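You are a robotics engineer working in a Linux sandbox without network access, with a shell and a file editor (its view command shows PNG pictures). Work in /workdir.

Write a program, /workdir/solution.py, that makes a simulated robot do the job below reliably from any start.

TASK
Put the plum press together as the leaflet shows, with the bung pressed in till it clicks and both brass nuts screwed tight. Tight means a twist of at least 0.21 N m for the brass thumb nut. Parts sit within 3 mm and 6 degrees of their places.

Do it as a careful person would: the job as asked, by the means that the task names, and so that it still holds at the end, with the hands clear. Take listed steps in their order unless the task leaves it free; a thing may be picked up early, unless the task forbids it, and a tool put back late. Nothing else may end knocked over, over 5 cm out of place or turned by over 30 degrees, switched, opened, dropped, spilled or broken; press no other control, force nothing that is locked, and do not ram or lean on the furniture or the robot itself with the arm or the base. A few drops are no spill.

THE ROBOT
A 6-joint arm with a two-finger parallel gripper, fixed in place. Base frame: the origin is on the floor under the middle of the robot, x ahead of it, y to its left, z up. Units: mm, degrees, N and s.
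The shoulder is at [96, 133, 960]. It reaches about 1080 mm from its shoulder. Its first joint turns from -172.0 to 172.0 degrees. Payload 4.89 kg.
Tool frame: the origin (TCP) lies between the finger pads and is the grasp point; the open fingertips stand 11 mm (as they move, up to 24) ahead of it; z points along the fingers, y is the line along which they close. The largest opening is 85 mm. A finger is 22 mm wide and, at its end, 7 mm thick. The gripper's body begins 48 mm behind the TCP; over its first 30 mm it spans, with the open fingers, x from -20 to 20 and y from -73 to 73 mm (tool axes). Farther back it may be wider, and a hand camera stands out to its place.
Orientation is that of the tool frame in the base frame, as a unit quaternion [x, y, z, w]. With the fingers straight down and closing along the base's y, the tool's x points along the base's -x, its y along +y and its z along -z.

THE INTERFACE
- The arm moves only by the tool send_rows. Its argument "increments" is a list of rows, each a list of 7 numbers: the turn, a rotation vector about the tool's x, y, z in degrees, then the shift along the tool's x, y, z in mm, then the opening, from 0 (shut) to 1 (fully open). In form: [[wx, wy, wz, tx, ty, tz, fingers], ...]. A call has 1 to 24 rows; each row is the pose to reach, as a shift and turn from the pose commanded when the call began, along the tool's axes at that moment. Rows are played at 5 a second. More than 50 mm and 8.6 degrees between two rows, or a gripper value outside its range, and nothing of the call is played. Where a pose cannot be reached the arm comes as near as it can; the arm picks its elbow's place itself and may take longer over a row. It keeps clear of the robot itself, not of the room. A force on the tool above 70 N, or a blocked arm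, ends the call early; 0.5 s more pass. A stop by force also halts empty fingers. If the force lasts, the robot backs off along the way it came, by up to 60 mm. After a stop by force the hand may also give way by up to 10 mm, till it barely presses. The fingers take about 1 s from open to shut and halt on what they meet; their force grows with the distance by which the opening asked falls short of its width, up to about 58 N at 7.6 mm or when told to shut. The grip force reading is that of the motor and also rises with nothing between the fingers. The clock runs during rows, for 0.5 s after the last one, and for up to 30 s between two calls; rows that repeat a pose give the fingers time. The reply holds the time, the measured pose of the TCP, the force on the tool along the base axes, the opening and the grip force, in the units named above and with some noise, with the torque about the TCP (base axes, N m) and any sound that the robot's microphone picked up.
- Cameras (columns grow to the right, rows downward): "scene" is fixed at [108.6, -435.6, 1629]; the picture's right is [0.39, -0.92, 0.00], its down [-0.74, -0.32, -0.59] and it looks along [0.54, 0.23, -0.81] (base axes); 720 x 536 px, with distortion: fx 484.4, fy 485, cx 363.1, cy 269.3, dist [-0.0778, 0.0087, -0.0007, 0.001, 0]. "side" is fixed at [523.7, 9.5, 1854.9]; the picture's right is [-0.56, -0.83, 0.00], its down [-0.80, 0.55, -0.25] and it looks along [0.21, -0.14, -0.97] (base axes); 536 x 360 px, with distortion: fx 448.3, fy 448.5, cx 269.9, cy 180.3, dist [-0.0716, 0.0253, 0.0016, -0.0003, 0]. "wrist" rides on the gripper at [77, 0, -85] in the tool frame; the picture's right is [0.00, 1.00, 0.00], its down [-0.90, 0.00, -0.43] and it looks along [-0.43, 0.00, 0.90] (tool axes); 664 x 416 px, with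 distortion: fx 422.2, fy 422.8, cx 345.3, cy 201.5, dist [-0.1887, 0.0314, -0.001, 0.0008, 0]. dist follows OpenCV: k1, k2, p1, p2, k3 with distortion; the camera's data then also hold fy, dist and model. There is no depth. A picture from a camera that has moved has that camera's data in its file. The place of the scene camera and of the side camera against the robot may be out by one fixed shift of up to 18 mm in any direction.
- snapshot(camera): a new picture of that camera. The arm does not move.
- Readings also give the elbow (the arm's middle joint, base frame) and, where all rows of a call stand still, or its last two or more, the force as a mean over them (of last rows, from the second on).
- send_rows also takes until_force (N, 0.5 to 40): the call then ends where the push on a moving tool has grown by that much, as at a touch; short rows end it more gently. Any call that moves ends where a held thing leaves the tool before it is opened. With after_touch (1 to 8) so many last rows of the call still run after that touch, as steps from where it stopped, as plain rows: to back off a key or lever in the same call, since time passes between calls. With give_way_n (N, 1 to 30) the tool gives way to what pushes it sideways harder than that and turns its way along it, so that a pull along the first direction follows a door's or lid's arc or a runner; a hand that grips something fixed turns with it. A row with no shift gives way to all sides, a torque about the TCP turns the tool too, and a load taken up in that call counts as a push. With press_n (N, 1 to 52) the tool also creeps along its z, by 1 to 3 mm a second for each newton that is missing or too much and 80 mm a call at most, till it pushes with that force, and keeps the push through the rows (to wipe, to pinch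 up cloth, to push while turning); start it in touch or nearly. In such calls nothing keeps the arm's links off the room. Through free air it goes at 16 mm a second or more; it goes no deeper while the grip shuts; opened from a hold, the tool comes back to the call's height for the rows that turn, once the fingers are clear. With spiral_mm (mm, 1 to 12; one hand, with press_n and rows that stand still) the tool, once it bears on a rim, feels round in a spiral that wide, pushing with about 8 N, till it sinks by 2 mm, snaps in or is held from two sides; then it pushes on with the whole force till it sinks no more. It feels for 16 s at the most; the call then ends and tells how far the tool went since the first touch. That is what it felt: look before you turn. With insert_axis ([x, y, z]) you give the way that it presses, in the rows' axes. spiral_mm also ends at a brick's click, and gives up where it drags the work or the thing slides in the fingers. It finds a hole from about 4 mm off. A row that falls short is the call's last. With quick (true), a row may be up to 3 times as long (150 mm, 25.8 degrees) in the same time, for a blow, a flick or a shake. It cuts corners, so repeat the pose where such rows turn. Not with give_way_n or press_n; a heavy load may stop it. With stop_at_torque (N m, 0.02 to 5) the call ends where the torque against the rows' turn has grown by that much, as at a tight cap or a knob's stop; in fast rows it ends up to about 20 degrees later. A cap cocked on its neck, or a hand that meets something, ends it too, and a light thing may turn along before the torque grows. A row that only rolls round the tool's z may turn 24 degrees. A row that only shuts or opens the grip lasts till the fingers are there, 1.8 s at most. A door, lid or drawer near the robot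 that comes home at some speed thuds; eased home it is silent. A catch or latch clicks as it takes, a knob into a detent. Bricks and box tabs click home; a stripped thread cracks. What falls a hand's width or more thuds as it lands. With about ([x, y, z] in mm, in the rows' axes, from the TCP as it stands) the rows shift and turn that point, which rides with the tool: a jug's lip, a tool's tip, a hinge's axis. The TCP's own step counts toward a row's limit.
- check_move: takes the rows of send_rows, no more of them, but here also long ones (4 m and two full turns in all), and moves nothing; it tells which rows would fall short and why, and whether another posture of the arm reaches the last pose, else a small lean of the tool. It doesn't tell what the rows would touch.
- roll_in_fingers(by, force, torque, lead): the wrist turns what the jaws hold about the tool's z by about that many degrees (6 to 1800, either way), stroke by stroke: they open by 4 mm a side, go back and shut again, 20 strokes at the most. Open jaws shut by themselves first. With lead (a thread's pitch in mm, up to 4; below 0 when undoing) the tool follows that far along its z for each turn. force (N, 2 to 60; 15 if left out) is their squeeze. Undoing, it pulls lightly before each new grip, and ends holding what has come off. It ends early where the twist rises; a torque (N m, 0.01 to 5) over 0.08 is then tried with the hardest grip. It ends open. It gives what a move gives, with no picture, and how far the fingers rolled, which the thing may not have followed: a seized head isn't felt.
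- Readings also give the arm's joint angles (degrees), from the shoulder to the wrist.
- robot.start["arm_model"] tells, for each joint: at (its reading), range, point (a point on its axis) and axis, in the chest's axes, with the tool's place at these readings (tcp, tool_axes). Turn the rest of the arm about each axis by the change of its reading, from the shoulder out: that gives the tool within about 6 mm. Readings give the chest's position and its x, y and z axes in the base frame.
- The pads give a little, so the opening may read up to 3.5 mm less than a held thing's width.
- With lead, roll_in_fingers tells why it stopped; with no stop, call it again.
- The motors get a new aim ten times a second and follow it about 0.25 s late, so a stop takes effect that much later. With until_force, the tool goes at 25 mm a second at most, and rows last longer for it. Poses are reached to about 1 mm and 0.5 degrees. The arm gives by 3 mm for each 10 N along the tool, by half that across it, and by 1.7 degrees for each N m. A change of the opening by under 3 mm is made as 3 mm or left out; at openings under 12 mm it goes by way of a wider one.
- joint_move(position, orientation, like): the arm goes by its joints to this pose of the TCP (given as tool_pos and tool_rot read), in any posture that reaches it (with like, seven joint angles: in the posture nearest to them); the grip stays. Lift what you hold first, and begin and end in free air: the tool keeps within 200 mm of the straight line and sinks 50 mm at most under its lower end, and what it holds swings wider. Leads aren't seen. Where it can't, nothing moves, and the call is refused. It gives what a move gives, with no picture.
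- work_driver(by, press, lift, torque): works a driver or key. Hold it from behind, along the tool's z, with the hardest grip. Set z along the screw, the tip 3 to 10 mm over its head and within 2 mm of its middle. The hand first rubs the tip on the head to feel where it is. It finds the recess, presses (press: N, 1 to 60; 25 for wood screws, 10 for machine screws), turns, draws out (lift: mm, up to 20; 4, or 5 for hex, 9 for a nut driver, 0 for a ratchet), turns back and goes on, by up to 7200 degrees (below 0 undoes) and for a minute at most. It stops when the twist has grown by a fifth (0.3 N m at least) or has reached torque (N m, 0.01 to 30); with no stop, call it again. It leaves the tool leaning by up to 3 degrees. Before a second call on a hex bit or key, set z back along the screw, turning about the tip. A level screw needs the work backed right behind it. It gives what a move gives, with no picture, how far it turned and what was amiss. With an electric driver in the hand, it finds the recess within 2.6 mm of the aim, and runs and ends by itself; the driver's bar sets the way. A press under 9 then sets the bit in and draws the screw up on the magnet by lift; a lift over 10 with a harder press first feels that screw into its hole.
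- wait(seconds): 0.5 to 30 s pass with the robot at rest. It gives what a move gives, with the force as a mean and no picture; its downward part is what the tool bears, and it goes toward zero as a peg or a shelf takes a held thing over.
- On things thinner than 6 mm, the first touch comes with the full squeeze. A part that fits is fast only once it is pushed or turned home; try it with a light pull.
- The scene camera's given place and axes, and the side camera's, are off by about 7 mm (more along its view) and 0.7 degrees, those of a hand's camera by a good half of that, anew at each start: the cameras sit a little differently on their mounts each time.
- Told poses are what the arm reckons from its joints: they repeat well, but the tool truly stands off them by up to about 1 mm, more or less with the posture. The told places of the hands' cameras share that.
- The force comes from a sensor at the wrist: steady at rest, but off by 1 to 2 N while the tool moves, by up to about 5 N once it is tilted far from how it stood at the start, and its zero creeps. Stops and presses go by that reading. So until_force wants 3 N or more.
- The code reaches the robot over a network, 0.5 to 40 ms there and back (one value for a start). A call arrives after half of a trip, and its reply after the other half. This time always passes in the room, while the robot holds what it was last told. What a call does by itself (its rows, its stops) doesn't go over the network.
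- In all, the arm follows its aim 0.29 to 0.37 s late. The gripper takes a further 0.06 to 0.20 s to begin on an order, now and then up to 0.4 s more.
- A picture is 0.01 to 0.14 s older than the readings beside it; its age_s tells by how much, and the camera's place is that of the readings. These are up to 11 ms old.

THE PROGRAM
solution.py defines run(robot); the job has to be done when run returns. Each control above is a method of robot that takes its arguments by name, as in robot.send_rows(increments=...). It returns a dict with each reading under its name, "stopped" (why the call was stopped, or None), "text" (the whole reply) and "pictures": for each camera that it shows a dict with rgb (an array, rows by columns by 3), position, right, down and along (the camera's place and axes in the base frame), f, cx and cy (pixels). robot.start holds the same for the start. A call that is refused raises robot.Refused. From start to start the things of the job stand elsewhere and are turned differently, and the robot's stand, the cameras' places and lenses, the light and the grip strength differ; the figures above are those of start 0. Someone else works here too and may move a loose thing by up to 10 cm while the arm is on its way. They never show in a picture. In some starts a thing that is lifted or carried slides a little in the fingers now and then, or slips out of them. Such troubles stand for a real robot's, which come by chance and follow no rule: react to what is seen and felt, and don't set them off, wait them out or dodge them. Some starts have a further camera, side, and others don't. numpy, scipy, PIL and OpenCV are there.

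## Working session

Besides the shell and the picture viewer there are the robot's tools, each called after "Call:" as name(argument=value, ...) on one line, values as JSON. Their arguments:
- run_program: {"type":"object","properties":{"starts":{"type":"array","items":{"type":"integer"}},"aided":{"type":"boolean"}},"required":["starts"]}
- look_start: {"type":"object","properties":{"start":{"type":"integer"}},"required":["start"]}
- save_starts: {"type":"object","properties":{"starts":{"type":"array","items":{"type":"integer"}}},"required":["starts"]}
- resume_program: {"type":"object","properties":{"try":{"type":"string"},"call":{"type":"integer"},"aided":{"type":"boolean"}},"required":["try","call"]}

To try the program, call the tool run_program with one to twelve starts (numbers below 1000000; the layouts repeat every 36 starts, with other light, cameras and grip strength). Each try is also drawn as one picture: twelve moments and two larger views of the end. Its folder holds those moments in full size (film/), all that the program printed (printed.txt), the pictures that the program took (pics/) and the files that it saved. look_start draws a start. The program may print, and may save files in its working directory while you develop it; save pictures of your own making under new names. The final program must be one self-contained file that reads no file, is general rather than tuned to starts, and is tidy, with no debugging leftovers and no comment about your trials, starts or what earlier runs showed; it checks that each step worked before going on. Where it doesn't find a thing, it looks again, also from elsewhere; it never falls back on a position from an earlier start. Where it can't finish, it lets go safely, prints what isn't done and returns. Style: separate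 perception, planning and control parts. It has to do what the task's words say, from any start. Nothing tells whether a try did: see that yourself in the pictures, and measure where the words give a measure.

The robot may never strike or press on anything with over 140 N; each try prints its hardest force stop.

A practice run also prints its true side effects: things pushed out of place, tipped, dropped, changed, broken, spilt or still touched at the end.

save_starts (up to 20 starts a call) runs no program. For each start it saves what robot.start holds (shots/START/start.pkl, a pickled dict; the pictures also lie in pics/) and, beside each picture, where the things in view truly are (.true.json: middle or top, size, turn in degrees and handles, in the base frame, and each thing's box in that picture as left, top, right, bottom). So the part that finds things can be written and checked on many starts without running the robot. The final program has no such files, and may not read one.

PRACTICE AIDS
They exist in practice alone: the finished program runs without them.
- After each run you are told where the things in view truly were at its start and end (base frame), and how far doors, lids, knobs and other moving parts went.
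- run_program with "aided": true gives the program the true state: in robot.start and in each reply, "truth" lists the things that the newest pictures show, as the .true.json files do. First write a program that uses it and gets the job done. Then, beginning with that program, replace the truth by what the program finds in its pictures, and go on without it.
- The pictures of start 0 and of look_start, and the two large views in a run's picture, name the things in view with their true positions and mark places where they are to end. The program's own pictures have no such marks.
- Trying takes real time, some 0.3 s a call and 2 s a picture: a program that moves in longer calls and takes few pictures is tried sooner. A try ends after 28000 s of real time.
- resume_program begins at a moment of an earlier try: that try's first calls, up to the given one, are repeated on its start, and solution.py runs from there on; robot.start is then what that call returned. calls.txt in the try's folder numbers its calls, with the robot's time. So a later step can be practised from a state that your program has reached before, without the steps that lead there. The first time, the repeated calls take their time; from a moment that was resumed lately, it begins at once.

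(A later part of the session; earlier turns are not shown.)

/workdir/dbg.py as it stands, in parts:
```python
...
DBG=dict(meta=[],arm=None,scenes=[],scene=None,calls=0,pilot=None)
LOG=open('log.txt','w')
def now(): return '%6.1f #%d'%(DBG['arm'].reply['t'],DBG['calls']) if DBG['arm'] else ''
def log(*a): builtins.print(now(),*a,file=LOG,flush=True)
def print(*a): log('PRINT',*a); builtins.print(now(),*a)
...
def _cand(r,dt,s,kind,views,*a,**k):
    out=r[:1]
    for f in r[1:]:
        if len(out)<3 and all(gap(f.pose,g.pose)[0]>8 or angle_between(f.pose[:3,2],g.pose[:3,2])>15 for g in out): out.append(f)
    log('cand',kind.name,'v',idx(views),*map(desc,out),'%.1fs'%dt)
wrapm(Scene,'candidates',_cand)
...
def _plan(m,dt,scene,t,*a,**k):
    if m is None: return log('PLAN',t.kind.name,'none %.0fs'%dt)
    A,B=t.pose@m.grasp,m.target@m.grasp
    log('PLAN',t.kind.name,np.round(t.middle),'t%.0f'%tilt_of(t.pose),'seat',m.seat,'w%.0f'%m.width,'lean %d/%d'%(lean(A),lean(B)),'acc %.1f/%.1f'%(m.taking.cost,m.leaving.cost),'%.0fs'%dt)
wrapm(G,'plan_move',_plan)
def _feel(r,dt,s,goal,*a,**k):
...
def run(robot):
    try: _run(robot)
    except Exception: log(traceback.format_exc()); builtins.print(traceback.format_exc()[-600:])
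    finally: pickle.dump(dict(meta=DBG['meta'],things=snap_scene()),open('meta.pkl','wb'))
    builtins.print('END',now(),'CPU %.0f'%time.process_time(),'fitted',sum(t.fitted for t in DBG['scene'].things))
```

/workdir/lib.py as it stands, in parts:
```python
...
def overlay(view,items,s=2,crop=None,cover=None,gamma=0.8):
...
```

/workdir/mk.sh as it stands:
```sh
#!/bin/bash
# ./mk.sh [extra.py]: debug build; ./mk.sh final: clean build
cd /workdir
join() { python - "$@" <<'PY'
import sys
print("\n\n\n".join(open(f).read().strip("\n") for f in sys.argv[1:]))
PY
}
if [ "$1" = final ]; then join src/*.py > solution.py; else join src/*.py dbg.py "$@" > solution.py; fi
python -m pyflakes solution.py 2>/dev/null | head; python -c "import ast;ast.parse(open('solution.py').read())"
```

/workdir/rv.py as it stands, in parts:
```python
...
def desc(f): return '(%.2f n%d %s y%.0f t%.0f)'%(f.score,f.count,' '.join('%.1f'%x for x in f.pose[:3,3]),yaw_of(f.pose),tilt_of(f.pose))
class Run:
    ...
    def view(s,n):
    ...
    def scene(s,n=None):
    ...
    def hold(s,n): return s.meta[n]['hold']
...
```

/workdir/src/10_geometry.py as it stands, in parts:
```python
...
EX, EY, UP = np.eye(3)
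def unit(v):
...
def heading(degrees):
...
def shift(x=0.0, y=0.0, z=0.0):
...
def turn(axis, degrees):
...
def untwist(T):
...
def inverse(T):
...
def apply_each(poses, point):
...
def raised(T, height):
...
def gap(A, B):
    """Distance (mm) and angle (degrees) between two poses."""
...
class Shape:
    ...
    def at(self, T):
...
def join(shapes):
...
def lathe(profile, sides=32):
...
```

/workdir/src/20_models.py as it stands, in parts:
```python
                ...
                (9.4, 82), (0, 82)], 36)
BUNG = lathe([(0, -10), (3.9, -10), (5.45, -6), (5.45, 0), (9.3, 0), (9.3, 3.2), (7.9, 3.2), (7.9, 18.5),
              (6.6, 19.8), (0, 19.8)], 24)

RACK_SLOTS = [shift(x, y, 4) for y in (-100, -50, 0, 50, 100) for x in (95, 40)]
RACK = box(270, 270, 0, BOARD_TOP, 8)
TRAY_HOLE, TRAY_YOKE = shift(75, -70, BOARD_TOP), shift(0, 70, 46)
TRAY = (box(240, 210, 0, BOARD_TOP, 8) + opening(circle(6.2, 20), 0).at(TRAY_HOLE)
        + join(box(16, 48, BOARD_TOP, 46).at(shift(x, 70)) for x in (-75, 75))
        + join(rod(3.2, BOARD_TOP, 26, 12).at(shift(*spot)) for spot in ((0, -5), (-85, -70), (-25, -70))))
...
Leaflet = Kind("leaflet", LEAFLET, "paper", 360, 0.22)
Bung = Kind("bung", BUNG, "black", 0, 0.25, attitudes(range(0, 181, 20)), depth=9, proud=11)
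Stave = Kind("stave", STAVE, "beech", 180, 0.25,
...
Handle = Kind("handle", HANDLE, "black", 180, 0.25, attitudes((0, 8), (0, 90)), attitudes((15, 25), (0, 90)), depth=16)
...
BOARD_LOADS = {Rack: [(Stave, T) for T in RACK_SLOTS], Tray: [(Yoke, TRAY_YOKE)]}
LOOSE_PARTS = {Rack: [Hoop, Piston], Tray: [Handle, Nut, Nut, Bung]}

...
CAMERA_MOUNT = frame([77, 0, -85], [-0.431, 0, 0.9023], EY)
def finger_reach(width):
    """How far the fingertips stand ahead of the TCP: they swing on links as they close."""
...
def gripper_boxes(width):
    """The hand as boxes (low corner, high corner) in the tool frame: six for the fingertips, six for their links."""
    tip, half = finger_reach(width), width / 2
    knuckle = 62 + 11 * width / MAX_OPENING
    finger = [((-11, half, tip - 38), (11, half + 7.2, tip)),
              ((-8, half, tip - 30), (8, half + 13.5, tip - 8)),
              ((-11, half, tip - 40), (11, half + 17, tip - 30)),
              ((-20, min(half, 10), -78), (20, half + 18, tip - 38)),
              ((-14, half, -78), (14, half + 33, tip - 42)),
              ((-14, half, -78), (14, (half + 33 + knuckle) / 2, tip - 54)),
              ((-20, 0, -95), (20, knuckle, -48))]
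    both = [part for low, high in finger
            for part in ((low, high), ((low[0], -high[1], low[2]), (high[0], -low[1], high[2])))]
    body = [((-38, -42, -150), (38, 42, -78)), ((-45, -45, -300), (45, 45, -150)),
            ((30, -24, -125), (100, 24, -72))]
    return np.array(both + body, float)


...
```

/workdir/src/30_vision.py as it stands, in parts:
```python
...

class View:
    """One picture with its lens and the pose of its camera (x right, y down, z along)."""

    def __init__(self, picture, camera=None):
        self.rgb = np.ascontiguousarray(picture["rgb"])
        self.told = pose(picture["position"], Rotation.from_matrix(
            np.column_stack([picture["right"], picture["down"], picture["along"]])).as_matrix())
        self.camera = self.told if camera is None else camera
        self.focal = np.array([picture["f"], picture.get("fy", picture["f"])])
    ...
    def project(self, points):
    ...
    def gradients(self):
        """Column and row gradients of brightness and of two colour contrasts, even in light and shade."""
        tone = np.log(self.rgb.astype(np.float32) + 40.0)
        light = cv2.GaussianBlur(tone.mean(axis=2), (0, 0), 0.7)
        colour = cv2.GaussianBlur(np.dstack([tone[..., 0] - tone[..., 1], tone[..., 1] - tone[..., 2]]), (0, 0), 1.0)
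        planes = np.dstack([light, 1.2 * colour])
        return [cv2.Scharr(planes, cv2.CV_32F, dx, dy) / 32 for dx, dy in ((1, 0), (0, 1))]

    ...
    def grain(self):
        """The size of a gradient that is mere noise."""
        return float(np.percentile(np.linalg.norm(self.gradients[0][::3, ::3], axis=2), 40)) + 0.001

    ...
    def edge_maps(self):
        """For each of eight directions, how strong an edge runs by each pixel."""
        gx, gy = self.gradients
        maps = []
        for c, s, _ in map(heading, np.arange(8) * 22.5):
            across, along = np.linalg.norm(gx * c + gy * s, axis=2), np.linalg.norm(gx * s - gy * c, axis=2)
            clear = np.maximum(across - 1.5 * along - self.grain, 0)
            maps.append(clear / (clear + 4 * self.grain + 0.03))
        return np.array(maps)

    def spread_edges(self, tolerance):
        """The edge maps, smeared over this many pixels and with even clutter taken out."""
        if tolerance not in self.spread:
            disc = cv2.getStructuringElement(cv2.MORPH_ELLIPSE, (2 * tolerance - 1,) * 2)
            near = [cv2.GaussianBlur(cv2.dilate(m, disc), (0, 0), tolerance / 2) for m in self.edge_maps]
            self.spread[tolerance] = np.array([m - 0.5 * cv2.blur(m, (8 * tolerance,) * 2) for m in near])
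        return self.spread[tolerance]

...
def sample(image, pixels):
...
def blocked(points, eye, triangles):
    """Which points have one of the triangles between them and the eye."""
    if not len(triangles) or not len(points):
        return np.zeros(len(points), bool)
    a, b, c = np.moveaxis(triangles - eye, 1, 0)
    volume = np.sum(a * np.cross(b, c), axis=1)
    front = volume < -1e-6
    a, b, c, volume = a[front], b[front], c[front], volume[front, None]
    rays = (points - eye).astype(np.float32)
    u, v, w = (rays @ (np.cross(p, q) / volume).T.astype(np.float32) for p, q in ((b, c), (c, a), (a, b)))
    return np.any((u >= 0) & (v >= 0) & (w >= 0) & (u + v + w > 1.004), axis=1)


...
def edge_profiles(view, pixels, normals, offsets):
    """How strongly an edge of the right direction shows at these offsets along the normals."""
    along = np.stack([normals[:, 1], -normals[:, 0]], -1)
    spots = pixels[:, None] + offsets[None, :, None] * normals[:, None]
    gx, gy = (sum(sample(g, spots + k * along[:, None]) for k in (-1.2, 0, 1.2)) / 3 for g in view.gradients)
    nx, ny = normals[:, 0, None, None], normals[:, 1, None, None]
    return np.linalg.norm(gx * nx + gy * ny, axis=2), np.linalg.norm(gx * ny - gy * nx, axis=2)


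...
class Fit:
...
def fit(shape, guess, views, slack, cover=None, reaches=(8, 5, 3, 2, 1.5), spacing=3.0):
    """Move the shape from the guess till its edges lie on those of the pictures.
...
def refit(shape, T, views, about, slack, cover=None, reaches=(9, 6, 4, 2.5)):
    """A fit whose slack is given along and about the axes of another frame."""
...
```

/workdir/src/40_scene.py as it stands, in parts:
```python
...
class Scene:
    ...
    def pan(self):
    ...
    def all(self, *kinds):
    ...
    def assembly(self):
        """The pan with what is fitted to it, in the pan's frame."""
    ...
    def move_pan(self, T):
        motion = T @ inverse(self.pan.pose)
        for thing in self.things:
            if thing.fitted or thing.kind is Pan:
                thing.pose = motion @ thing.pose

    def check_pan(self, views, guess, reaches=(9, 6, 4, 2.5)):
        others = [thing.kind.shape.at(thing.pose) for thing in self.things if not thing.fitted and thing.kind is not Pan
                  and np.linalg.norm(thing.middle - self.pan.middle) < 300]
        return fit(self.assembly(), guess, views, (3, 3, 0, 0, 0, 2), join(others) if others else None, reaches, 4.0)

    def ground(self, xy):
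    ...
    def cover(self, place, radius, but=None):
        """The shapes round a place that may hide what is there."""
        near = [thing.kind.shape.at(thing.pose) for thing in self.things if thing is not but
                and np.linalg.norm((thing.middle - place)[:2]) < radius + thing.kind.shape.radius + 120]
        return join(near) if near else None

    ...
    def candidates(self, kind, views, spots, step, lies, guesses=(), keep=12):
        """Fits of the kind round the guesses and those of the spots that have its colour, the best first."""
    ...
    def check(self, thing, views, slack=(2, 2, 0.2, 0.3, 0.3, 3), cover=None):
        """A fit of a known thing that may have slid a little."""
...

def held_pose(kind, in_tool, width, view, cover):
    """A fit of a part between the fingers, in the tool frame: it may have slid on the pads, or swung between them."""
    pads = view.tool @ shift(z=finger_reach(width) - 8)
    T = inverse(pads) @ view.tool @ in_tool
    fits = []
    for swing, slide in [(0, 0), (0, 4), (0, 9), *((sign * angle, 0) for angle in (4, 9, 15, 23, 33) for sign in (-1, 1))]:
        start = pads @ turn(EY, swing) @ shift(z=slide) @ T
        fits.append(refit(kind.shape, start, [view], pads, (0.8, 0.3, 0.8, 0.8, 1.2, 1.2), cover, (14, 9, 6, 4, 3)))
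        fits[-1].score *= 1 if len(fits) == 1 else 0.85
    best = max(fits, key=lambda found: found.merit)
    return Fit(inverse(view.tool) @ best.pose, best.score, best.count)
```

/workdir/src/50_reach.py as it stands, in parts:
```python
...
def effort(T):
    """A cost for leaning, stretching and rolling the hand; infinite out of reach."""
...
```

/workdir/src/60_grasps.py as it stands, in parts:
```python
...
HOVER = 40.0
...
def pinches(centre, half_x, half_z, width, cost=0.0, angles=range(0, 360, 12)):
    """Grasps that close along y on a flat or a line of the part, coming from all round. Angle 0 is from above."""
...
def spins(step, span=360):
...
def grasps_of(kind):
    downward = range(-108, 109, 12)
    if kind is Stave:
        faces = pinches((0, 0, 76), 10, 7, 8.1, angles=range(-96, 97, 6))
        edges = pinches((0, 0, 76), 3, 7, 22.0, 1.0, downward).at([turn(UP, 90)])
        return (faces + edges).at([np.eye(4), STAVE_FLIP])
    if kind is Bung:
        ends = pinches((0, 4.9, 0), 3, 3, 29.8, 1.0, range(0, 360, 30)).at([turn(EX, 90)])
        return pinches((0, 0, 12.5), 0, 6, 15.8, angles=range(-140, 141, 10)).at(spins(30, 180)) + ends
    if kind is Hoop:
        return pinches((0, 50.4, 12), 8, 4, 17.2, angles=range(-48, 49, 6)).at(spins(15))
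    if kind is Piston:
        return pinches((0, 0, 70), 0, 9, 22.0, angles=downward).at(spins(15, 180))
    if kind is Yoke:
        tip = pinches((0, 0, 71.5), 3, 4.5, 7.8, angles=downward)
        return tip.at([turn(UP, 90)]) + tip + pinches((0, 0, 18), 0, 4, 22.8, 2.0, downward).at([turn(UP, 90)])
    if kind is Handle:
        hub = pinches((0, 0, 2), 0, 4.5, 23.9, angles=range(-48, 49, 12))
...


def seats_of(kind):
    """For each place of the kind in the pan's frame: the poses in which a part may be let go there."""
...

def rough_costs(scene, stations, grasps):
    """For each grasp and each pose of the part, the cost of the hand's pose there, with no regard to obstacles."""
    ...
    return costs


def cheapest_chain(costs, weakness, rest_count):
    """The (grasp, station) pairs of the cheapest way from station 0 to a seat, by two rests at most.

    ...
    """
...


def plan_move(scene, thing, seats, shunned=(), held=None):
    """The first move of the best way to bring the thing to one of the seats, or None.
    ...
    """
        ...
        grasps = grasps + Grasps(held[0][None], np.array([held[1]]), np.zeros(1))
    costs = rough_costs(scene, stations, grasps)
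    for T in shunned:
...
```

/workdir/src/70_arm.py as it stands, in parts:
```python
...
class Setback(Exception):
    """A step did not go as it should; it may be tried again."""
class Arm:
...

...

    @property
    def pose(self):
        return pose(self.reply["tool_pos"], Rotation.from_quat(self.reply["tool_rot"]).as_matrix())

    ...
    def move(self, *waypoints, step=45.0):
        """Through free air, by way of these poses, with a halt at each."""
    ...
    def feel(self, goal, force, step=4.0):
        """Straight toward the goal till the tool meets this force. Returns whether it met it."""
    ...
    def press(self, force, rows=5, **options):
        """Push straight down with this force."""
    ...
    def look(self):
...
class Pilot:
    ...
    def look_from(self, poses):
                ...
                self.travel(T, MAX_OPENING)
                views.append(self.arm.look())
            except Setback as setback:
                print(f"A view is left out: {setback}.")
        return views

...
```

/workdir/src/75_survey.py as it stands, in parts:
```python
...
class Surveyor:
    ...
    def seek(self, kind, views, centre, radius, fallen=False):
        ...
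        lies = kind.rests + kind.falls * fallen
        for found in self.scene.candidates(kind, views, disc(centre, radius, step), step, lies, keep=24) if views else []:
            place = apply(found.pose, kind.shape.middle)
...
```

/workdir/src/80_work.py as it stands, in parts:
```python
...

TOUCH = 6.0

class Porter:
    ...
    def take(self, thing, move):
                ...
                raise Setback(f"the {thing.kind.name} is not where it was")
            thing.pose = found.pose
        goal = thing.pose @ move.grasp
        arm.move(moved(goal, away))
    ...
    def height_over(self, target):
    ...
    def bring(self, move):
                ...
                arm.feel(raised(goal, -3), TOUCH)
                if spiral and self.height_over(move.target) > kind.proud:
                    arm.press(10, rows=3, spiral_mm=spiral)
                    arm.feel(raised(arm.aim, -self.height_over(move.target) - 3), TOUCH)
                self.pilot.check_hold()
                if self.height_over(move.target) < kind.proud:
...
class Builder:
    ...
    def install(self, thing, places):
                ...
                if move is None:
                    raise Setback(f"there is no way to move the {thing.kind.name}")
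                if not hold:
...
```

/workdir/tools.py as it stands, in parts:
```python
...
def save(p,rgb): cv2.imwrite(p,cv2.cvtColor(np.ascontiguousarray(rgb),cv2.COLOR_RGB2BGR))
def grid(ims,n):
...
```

View /workdir/tmp/a.png

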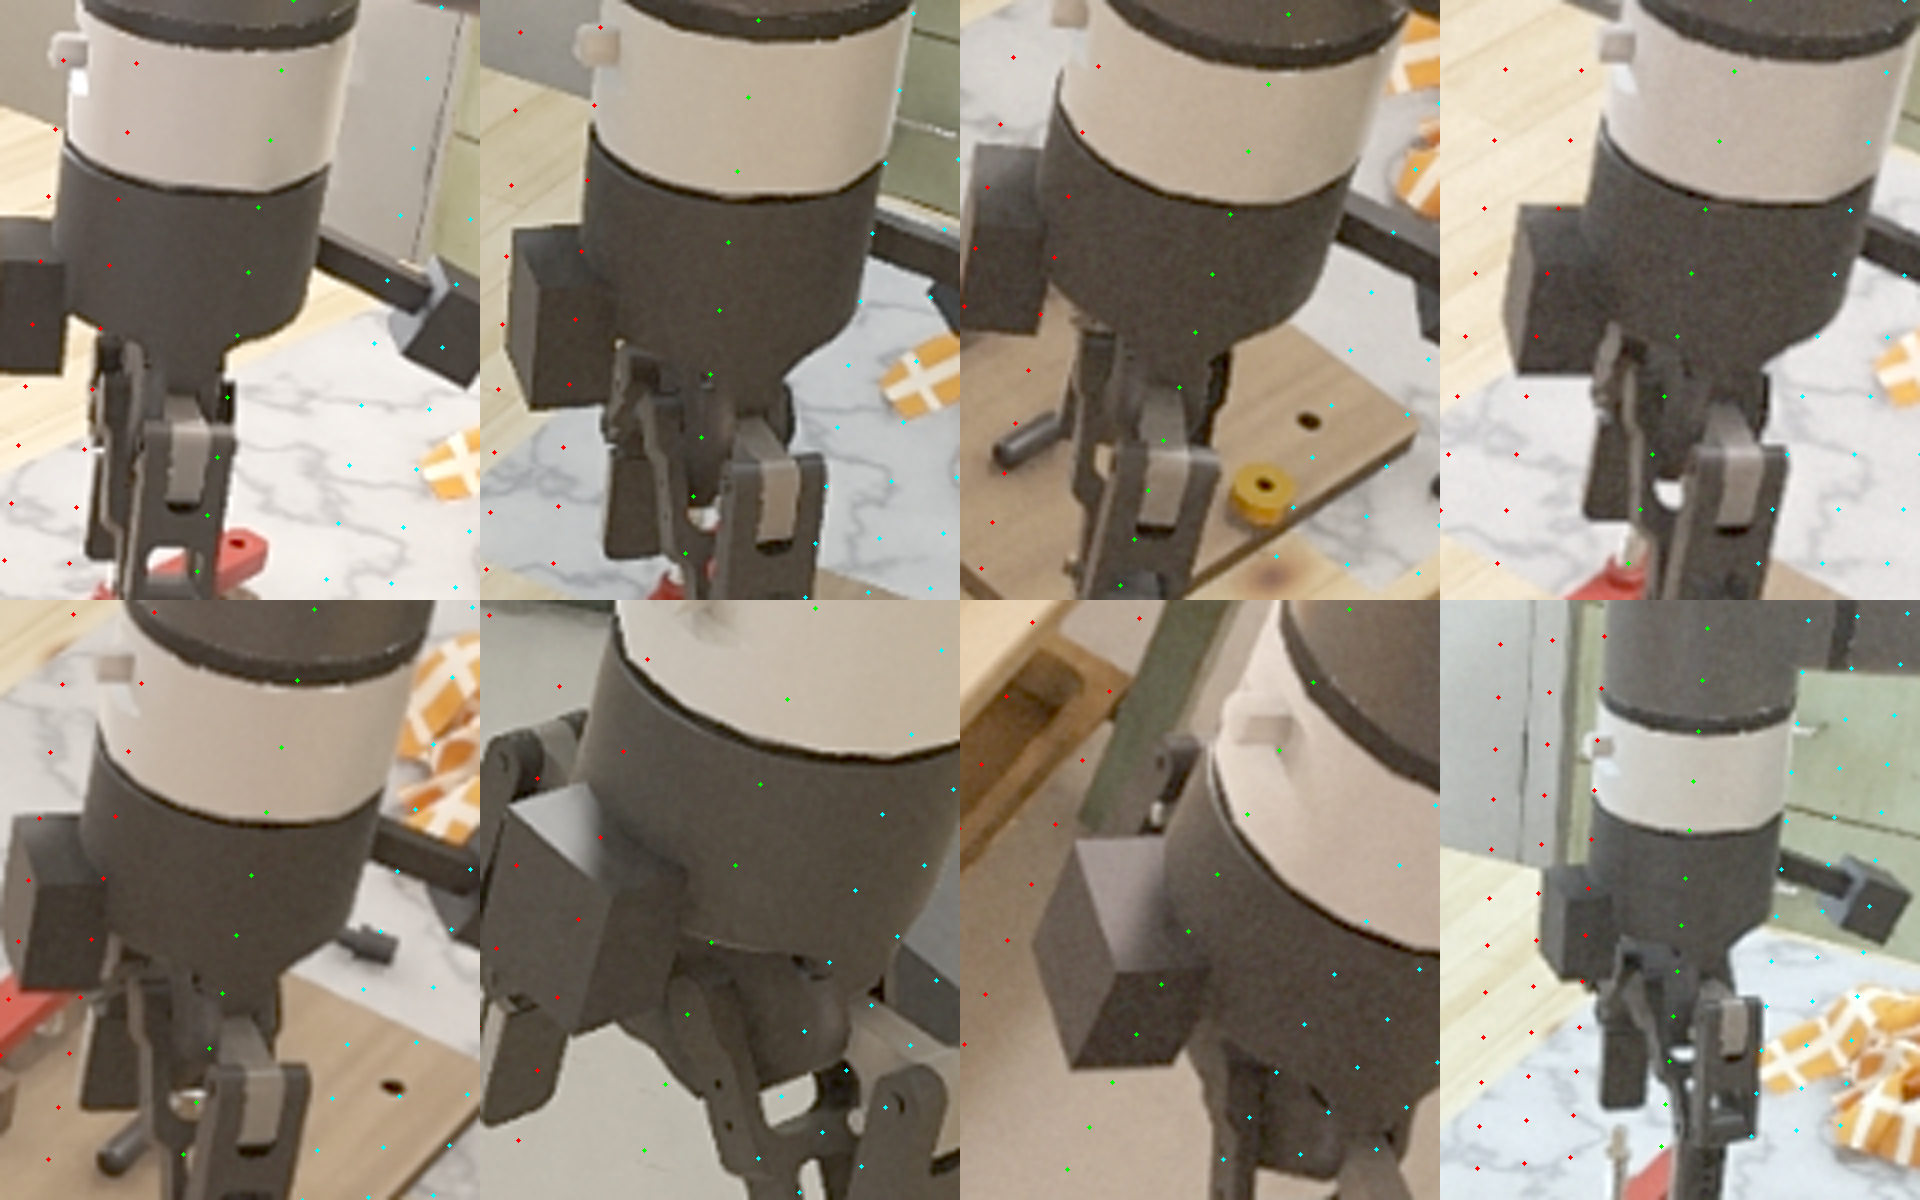

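```bash
cd /workdir && cat > ed.py <<'EOF'
def sub(f,a,b,n=1):
    import glob
    f=glob.glob(f'/workdir/src/{f}*')[0] if f[0].isdigit() else f
    s=open(f).read(); assert a in s,(f,a); open(f,'w').write(s.replace(a,b,n))
def between(f,a,b,new):
    import glob
    f=glob.glob(f'/workdir/src/{f}*')[0] if f[0].isdigit() else f
    s=open(f).read(); i=s.index(a); j=s.index(b,i+1) if b else len(s); open(f,'w').write(s[:i]+new+s[j:])
EOF
python - <<'EOF'
from ed import *
sub('20','''            ((30, -24, -125), (100, 24, -72))]''','''            ((30, -24, -125), (100, 24, -72)), ((-61, -22, -132), (-30, 22, -84))]''')
sub('20','''LOOSE_PARTS =''','''HOLDERS = {Bung: [(Tray, TRAY_HOLE)]}
LOOSE_PARTS =''')
# memory
sub('30','''        return [cv2.Scharr(planes, cv2.CV_32F, dx, dy) / 32 for dx, dy in ((1, 0), (0, 1))]''',
'''        return [(cv2.Scharr(planes, cv2.CV_32F, dx, dy) / (32 * GRADIENT_UNIT)).astype(np.int16) for dx, dy in ((1, 0), (0, 1))]''')
sub('30','''class View:''','''GRADIENT_UNIT = np.float32(1e-4)


class View:''')
sub('30','''np.linalg.norm(self.gradients[0][::3, ::3], axis=2), 40)) + 0.001''','''np.linalg.norm(self.gradients[0][::3, ::3], axis=2), 40)) * GRADIENT_UNIT + 0.001''')
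sub('30','''        gx, gy = self.gradients
''','''        gx, gy = (g * GRADIENT_UNIT for g in self.gradients)
''')
sub('30','''        for c, s, _ in map(heading, np.arange(8) * 22.5):''','''        for c, s, _ in np.float32([heading(22.5 * k) for k in range(8)]):''')
sub('30','''            maps.append(clear / (clear + 4 * self.grain + 0.03))
        return np.array(maps)''','''            maps.append(np.round(127 * clear / (clear + 4 * self.grain + 0.03)))
        return np.array(maps, np.uint8)''')
sub('30','''        if tolerance not in self.spread:
            disc = cv2.getStructuringElement(cv2.MORPH_ELLIPSE, (2 * tolerance - 1,) * 2)
            near = [cv2.GaussianBlur(cv2.dilate(m, disc), (0, 0), tolerance / 2) for m in self.edge_maps]
            self.spread[tolerance] = np.array([m - 0.5 * cv2.blur(m, (8 * tolerance,) * 2) for m in near])
''','''        if tolerance not in self.spread:
            patch = cv2.getStructuringElement(cv2.MORPH_ELLIPSE, (2 * tolerance - 1,) * 2)
            near = [cv2.GaussianBlur(cv2.dilate(m, patch), (0, 0), tolerance / 2) for m in self.edge_maps]
            self.spread = {tolerance: np.array([m - 0.5 * cv2.blur(m, (8 * tolerance,) * 2) for m in near], np.int8)}
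''')
sub('30','''    gx, gy = (sum(sample(g, spots + k * along[:, None]) for k in (-1.2, 0, 1.2)) / 3 for g in view.gradients)''',
'''    gx, gy = (sum(sample(g, spots + k * along[:, None]) * GRADIENT_UNIT for k in (-1.2, 0, 1.2)) / 3 for g in view.gradients)''')
sub('30','''    rays = (points - eye).astype(np.float32)
    u, v, w = (rays @ (np.cross(p, q) / volume).T.astype(np.float32) for p, q in ((b, c), (c, a), (a, b)))
    return np.any((u >= 0) & (v >= 0) & (w >= 0) & (u + v + w > 1.004), axis=1)''',
'''    sides = np.float32([(np.cross(p, q) / volume).T for p, q in ((b, c), (c, a), (a, b))])
    hits = []
    for rays in np.array_split(np.float32(points - eye), len(points) // 200 + 1):
        u, v, w = rays @ sides
        hits.append(np.any((u >= 0) & (v >= 0) & (w >= 0) & (u + v + w > 1.004), axis=1))
    return np.concatenate(hits)''')
sub('30','''    @property
    def eye(self):''','''    def hide(self, shape):
        """Leave out the pixels that this shape takes up."""
        for triangle in np.round(self.project(shape.triangles)).astype(np.int32):
            cv2.fillConvexPoly(self.hidden, triangle, 1)

    @property
    def eye(self):''')
between('60','def rough_costs','def cheapest_chain','''def rough_costs(scene, T, grasps):
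    """For each grasp of a part in this pose, the cost of the hand's pose, with no regard to obstacles."""
    tools = T @ grasps.tools
    lowest = (tools[:, 2, 3] + tools[:, 2, 2] * finger_reach(grasps.widths)
              - 11 * np.abs(tools[:, 2, 0]) - (grasps.widths / 2 + 9.7) * np.abs(tools[:, 2, 1]))
    possible = (lowest > scene.ground(disc(T[:3, 3], 30, 30)).min() + 0.5) & (tools[:, 2, 2] < -0.3)
    costs = np.full(len(tools), np.inf, np.float32)
    costs[possible] = np.maximum(effort(tools[possible]), effort(raised(tools[possible], HOVER)))
    return costs


''')
sub('60','''    costs = rough_costs(scene, stations, grasps)''','''    costs = np.column_stack([rough_costs(scene, T, grasps) for T in stations])''')
sub('60','''        return pinches((0, 0, 12.5), 0, 6, 15.8, angles=range(-140, 141, 10)).at(spins(30, 180)) + ends''',
'''        sides = pinches((0, 0, 12.5), 0, 6, 15.8, angles=range(-140, 141, 10))
        sides.costs += 2.5 * unit(apply_each(sides.tools, CAMERA_MOUNT[:3, 3]))[:, 2] ** 8
        return sides.at(spins(30, 180)) + ends''')
sub('40','''        motion = T @ inverse(self.pan.pose)
        for thing in self.things:
            if thing.fitted or thing.kind is Pan:
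                thing.pose = motion @ thing.pose
''','''        motion, self.pan.pose = T @ inverse(self.pan.pose), T
        for thing in self.things:
            if thing.fitted:
                thing.pose = motion @ thing.pose
''')
sub('40','''    def check_pan(self, views, guess, reaches=(9, 6, 4, 2.5)):
        others = [thing.kind.shape.at(thing.pose) for thing in self.things if not thing.fitted and thing.kind is not Pan
                  and np.linalg.norm(thing.middle - self.pan.middle) < 300]
        return fit(self.assembly(), guess, views, (3, 3, 0, 0, 0, 2), join(others) if others else None, reaches, 4.0)
''','''    def check_pan(self, views, guess, reaches=(9, 6, 4, 2.5)):
        others = [thing.kind.shape.at(thing.pose) for thing in self.things if not thing.fitted and thing.kind is not Pan]
        return fit(self.assembly(), guess, views, (3, 3, 0, 0, 0, 2), join(others) if others else None, reaches, 4.0)
''')
between('40','def held_pose',None,'''def held_pose(kind, in_tool, width, view, cover):
    """A fit of a part between the fingers, in the tool frame: it may have slid on the pads, or swung between them."""
    pads = view.tool @ shift(z=finger_reach(width) - 8)
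    T = inverse(pads) @ view.tool @ in_tool
    fits = []
    for swing, slide in [(0, 0), (0, 4), (0, 9), *((sign * angle, 0) for angle in (4, 9, 15, 23, 33) for sign in (-1, 1))]:
        start = pads @ turn(EY, swing) @ shift(z=slide) @ T
        fits.append(refit(kind.shape, start, [view], pads, (0.8, 0.3, 0.8, 0.8, 1.2, 1.2), cover, (14, 9, 6, 4, 3)))
    best = max(fits, key=lambda found: found.merit * (1.35 if found is fits[0] else 1))
    return Fit(inverse(view.tool) @ best.pose, best.score, best.count)
''')
sub('75','''        for found in self.scene.candidates(kind, views, disc(centre, radius, step), step, lies, keep=24) if views else []:''',
'''        held = [board.pose @ T for holder, T in HOLDERS.get(kind, ()) for board in self.scene.all(holder)]
        for found in self.scene.candidates(kind, views, disc(centre, radius, step), step, lies, held, 24) if views else []:''')
sub('70','''                views.append(self.arm.look())
''','''                views.append(self.arm.look())
                if self.hold:
                    views[-1].hide(self.hold.thing.kind.shape.at(views[-1].tool @ self.hold.pose))
''')
sub('80','''                if spiral and self.height_over(move.target) > kind.proud:
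                    arm.press(10, rows=3, spiral_mm=spiral)
                    arm.feel(raised(arm.aim, -self.height_over(move.target) - 3), TOUCH)
''','''                if spiral and self.height_over(move.target) > max(kind.proud, kind.depth - 3):
                    arm.press(10, rows=3, spiral_mm=spiral)
                if kind.proud < self.height_over(move.target) < kind.depth - 3:
                    arm.feel(raised(arm.aim, -self.height_over(move.target) - 6), PUSH)
''')
sub('80','TOUCH = 6.0','TOUCH, PUSH = 6.0, 14.0')
s=open('dbg.py').read()
s=s.replace("def now(): return '%6.1f #%d'%(DBG['arm'].reply['t'],DBG['calls']) if DBG['arm'] else ''","import resource\ndef now(): return '%6.1f #%d'%(DBG['arm'].reply['t'],DBG['calls']) if DBG['arm'] else ''\ndef rss(): return 'MB%d'%(resource.getrusage(0).ru_maxrss//1024)")
s=s.replace("'%.0fs'%dt)\nwrapm(G,'plan_move'","'%.0fs'%dt,rss())\nwrapm(G,'plan_move'").replace("*map(desc,out),'%.1fs'%dt)","*map(desc,out),'%.1fs'%dt,rss())").replace("'CPU %.0f'%time.process_time(),","'CPU %.0f'%time.process_time(),rss(),")
open('dbg.py','w').write(s)
EOF
export OMP_NUM_THREADS=1 OPENBLAS_NUM_THREADS=1; python - <<'EOF'
from rv import *
import resource
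def rss(): return resource.getrusage(0).ru_maxrss//1024
print(rss())
r=Run(16,3); sc=r.scene(58); vs=[r.view(n) for n in (22,24,26,28)]; tray=sc.all(Tray)[0]
t=time.time(); f=sc.candidates(Bung,vs,disc(tray.middle,270,5),5,Bung.rests,[tray.pose@TRAY_HOLE],24); print([desc(x) for x in f[:2]],time.time()-t,rss())
f=sc.candidates(Bung,[r.view(n) for n in (60,62,64)],disc(f[0].pose[:3,3],13,3.2),3.2,Bung.rests,[f[0].pose],16); print([desc(x) for x in f[:2]])
sc.things=[t for t in sc.things if t.kind is not Handle]
t=time.time(); f=sc.candidates(Handle,vs,disc(tray.middle,270,7),7,Handle.rests,[],24); print([desc(x) for x in f[:2]],time.time()-t,rss())
r=Run(16,4); sc=r.scene(67)
for k in (Bung,Hoop,Handle):
    t=time.time(); m=plan_move(sc,sc.all(k)[0],[sc.pan.pose@T for p in seats_of(k) for T in p]); print(m.seat,time.time()-t,rss())
EOF
```

```text
80
['(0.48 n144 356.6 -419.7 753.8 y-135 t1)', '(0.19 n182 347.0 -425.2 765.9 y24 t86)'] 8.239697456359863 156
['(0.34 n200 356.9 -420.3 752.1 y-135 t0)', '(0.16 n275 354.5 -421.0 765.7 y17 t52)']
['(0.44 n377 470.7 -422.9 763.5 y61 t2)', '(0.43 n374 470.7 -422.8 763.5 y-119 t2)'] 16.89590072631836 191
None 5.90394401550293 191
26 0.7327773571014404 191
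0 0.48795008659362793 191
```

```bash
cd /workdir && export OMP_NUM_THREADS=1 OPENBLAS_NUM_THREADS=1; python - <<'EOF'
from rv import *
r=Run(16,3); sc=r.scene(58); tray=sc.all(Tray)[0]; ns=(60,62,64,115,117,119,134,136,138); vs=[r.view(n) for n in ns]
T=tray.pose@TRAY_HOLE; print(T[:3,3])
f=fit(BUNG,T,vs,(3,3,3,3,3,0),TRAY.at(tray.pose)); print(desc(f))
ims=[]
for v in vs[:6]:
    a=overlay(v,[(BUNG,f.pose)],4,(80,80),TRAY.at(tray.pose),0.55); b=overlay(v,[(BUNG,T)],4,(80,80),TRAY.at(tray.pose),0.55); ims+=[a,b]
save('tmp/a.png',grid(ims[::2]+ims[1::2],6))
EOF
```

```text
[ 356.22 -419.98  756.  ]
(0.40 n822 356.8 -420.2 755.3 y-135 t0)
```

View /workdir/tmp/a.png

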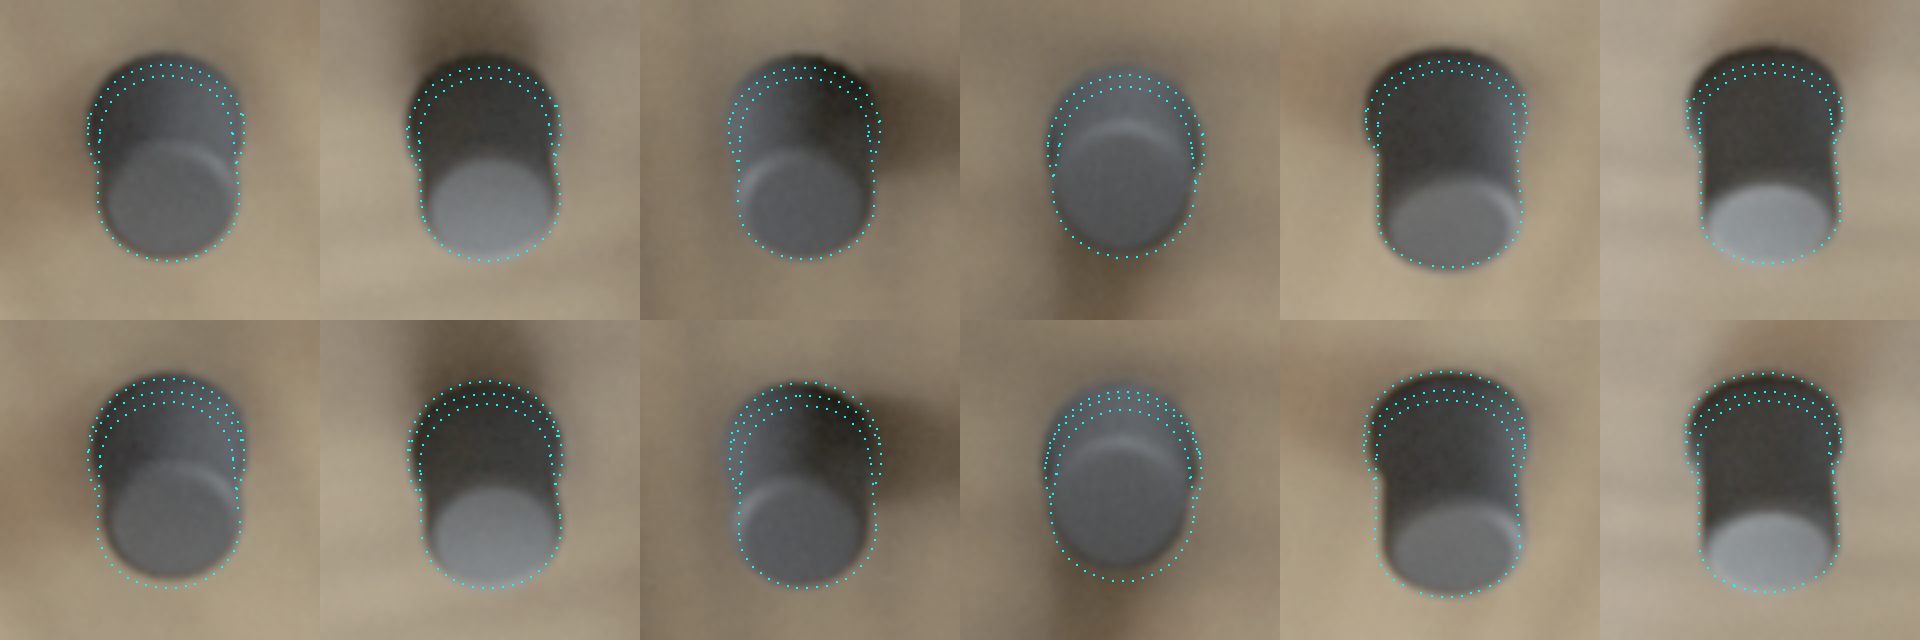

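```bash
cd /workdir && export OMP_NUM_THREADS=1 OPENBLAS_NUM_THREADS=1; cat > tmp/b1.py <<'EOF'
import sys; sys.path.insert(0,'/workdir')
from rv import *
r=Run(16,3); sc=r.scene(58); tray=sc.all(Tray)[0]; T=tray.pose@TRAY_HOLE
for ns in ((60,62,64),(115,117,119),(134,136,138)):
    f=sc.candidates(Bung,[r.view(n) for n in ns],disc(T[:3,3],13,3.2),3.2,Bung.rests,[T],16); print([desc(x) for x in f[:2]])
for s,ns,c in ((2,(60,62,64),67),(2,(83,85,87),90),(4,(60,62,64),67),(4,(83,85,87),90),(4,(97,99,101),105),(4,(112,114,116),119)):
    r=Run(16,s); sc=r.scene(c); b=sc.all(Bung)[0]; sc.things.remove(b)
    f=sc.candidates(Bung,[r.view(n) for n in ns],disc(b.middle,13,3.2),3.2,Bung.rests,[],16); b.pose=f[0].pose; sc.things.append(b); k=sc.check(b,[r.view(c)])
    print([desc(x) for x in f[:1]],[desc(x) for x in f if gap(x.pose,f[0].pose)[0]>5][:1],round(k.score,2),(k.pose-b.pose)[:3,3])
for s,ns in ((2,(73,76,97,100)),(4,(73,76,125,128))):
    r=Run(16,s)
    for n in ns:
        i,H,w=r.hold(n); sc=r.scene(n); v=r.view(n); f=held_pose(Bung,H,w,v,sc.cover(v.tool[:3,3],0,sc.things[i])); P=shift(z=finger_reach(w)-8); print(s,n,round(f.score,2),f.count,untwist(inverse(P)@f.pose@inverse(H)@P))
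EOF
python tmp/b1.py; python - <<'EOF'
from ed import *
between('20','BUNG = lathe','RACK_SLOTS','''BUNG = lathe([(0, -10), (3.4, -10), (4.0, -9.6), (5.3, -6), (5.3, -0.3), (5.6, 0), (8.8, 0), (9.1, 0.3), (9.1, 2.9),
              (8.8, 3.2), (8.0, 3.2), (7.7, 3.5), (7.7, 18.4), (6.5, 19.6), (0, 19.6)], 24)

''')
sub('40','''        near = [thing.kind.shape.at(thing.pose) for thing in self.things if thing is not but''','''        near = [thing.kind.shape.at(raised(thing.pose, -1.2)) for thing in self.things if thing is not but''')
EOF
echo; python tmp/b1.py
```

```text
['(0.34 n199 356.9 -420.3 752.1 y-135 t0)', '(0.16 n275 354.5 -421.0 765.7 y18 t52)']
['(0.47 n259 357.0 -420.1 755.4 y-135 t1)', '(0.19 n314 357.0 -422.4 773.2 y-46 t165)']
['(0.36 n197 356.7 -420.1 752.4 y-135 t0)', '(0.17 n290 346.1 -422.3 764.9 y40 t90)']
['(0.49 n302 274.1 -357.1 750.4 y-121 t95)'] ['(0.19 n283 283.6 -341.7 746.3 y-120 t60)'] 0.49 [-0.88  0.69  0.02]
['(0.49 n308 410.1 -321.3 766.7 y30 t95)'] ['(0.18 n274 398.1 -328.3 764.4 y24 t31)'] 0.47 [-1.46 -0.35 -0.01]
['(0.40 n286 325.5 -324.3 750.7 y126 t94)'] ['(0.16 n264 334.4 -339.1 745.5 y120 t62)'] 0.45 [ 0.15  0.16 -0.02]
['(0.38 n304 544.0 -227.5 766.4 y-150 t95)'] ['(0.16 n269 562.7 -216.9 763.0 y-150 t77)'] 0.4 [ 1.51  0.86 -0.06]
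['(0.40 n282 544.2 -227.5 766.0 y-150 t94)'] ['(0.12 n269 559.9 -218.8 761.7 y-154 t58)'] 0.39 [ 1.31  0.85 -0.06]
['(0.40 n283 544.1 -227.6 766.0 y-150 t94)'] ['(0.14 n243 558.8 -222.4 760.1 y-171 t32)'] 0.49 [0.22 0.47 0.01]
2 73 0.42 90 [ 0.07 -0.06 -0.24  0.02  0.27  0.92]
2 76 0.4 89 [ 0.06 -0.   -0.07  0.03  0.19  0.21]
2 97 0.33 83 [-0.63 -0.21  0.24  0.22 -0.65  0.11]
2 100 0.41 87 [-0.27  0.12  0.46 -0.31 -0.08  0.09]
4 73 0.39 118 [-0.46  0.15  0.34  0.17 -0.12 -0.37]
4 76 0.33 121 [-0.16 -0.01  0.23 -0.02 -0.06 -0.14]
4 125 0.34 56 [-0.08  0.03  0.24 -0.02  0.64  0.01]
4 128 0.34 62 [-0.2  -0.06 -0.12  0.06  0.02 -0.02]

['(0.58 n160 356.6 -420.1 755.4 y-135 t1)', '(0.23 n195 358.3 -420.8 772.3 y-0 t168)']
['(0.62 n161 356.8 -420.0 755.8 y-135 t1)', '(0.22 n228 358.8 -422.4 773.7 y-45 t152)']
['(0.60 n160 356.6 -419.9 755.5 y-135 t1)', '(0.25 n202 357.8 -421.1 772.4 y-45 t168)']
['(0.53 n218 274.2 -357.1 750.6 y-121 t95)'] ['(0.21 n235 282.5 -342.1 747.3 y-121 t69)'] 0.57 [-0.87  0.93  0.06]
['(0.47 n226 410.2 -321.4 766.6 y28 t93)'] ['(0.22 n196 395.5 -330.4 763.1 y34 t69)'] 0.56 [-1.84 -0.31  0.05]
['(0.42 n212 325.6 -324.3 750.6 y118 t93)'] ['(0.19 n186 334.4 -339.1 745.8 y120 t61)'] 0.61 [ 0.06 -0.1   0.01]
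['(0.34 n229 544.1 -227.5 766.4 y-150 t95)'] ['(0.19 n185 558.9 -219.4 762.4 y-154 t65)'] 0.53 [1.48 0.86 0.03]
['(0.42 n197 544.1 -227.4 766.2 y-150 t94)'] ['(0.19 n176 556.6 -220.1 762.2 y-45 t21)'] 0.54 [1.52 0.89 0.03]
['(0.43 n196 544.1 -227.5 766.1 y-150 t95)'] ['(0.15 n178 555.3 -220.5 762.6 y-45 t22)'] 0.64 [0.53 0.67 0.08]
2 73 0.56 55 [ 0.54 -0.06 -0.54  0.01 -0.66  0.96]
2 76 0.54 56 [ 0.58  0.03 -0.55 -0.01 -0.51  0.26]
2 97 0.45 54 [-0.2  -0.1  -0.22  0.05 -0.39  0.12]
2 100 0.6 55 [ 0.42  0.12 -0.41 -0.27  0.01  0.06]
4 73 0.54 85 [ 0.17  0.16 -0.5   0.1   0.07 -0.37]
4 76 0.47 85 [ 0.35 -0.02 -0.44 -0.04  0.1  -0.02]
4 125 0.57 28 [ 0.28  0.06 -0.08 -0.04 -0.46  0.02]
4 128 0.59 32 [ 0.22 -0.05 -0.28  0.03 -0.79 -0.09]
```

```bash
cd /workdir && python - <<'EOF'
from ed import *
sub('20','"black", 0, 0.25,','"black", 0, 0.27,')
sub('80','''            thing.pose = found.pose
''','''            thing.pose = between(thing.pose, found.pose, 0.6)
''')
sub('80','''                    raise Setback(f"there is no way to move the {thing.kind.name}")''','''                    raise Setback(f"there is no way to move the {thing.kind.name}")''')
EOF
./mk.sh
```

```text
(no output)
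```

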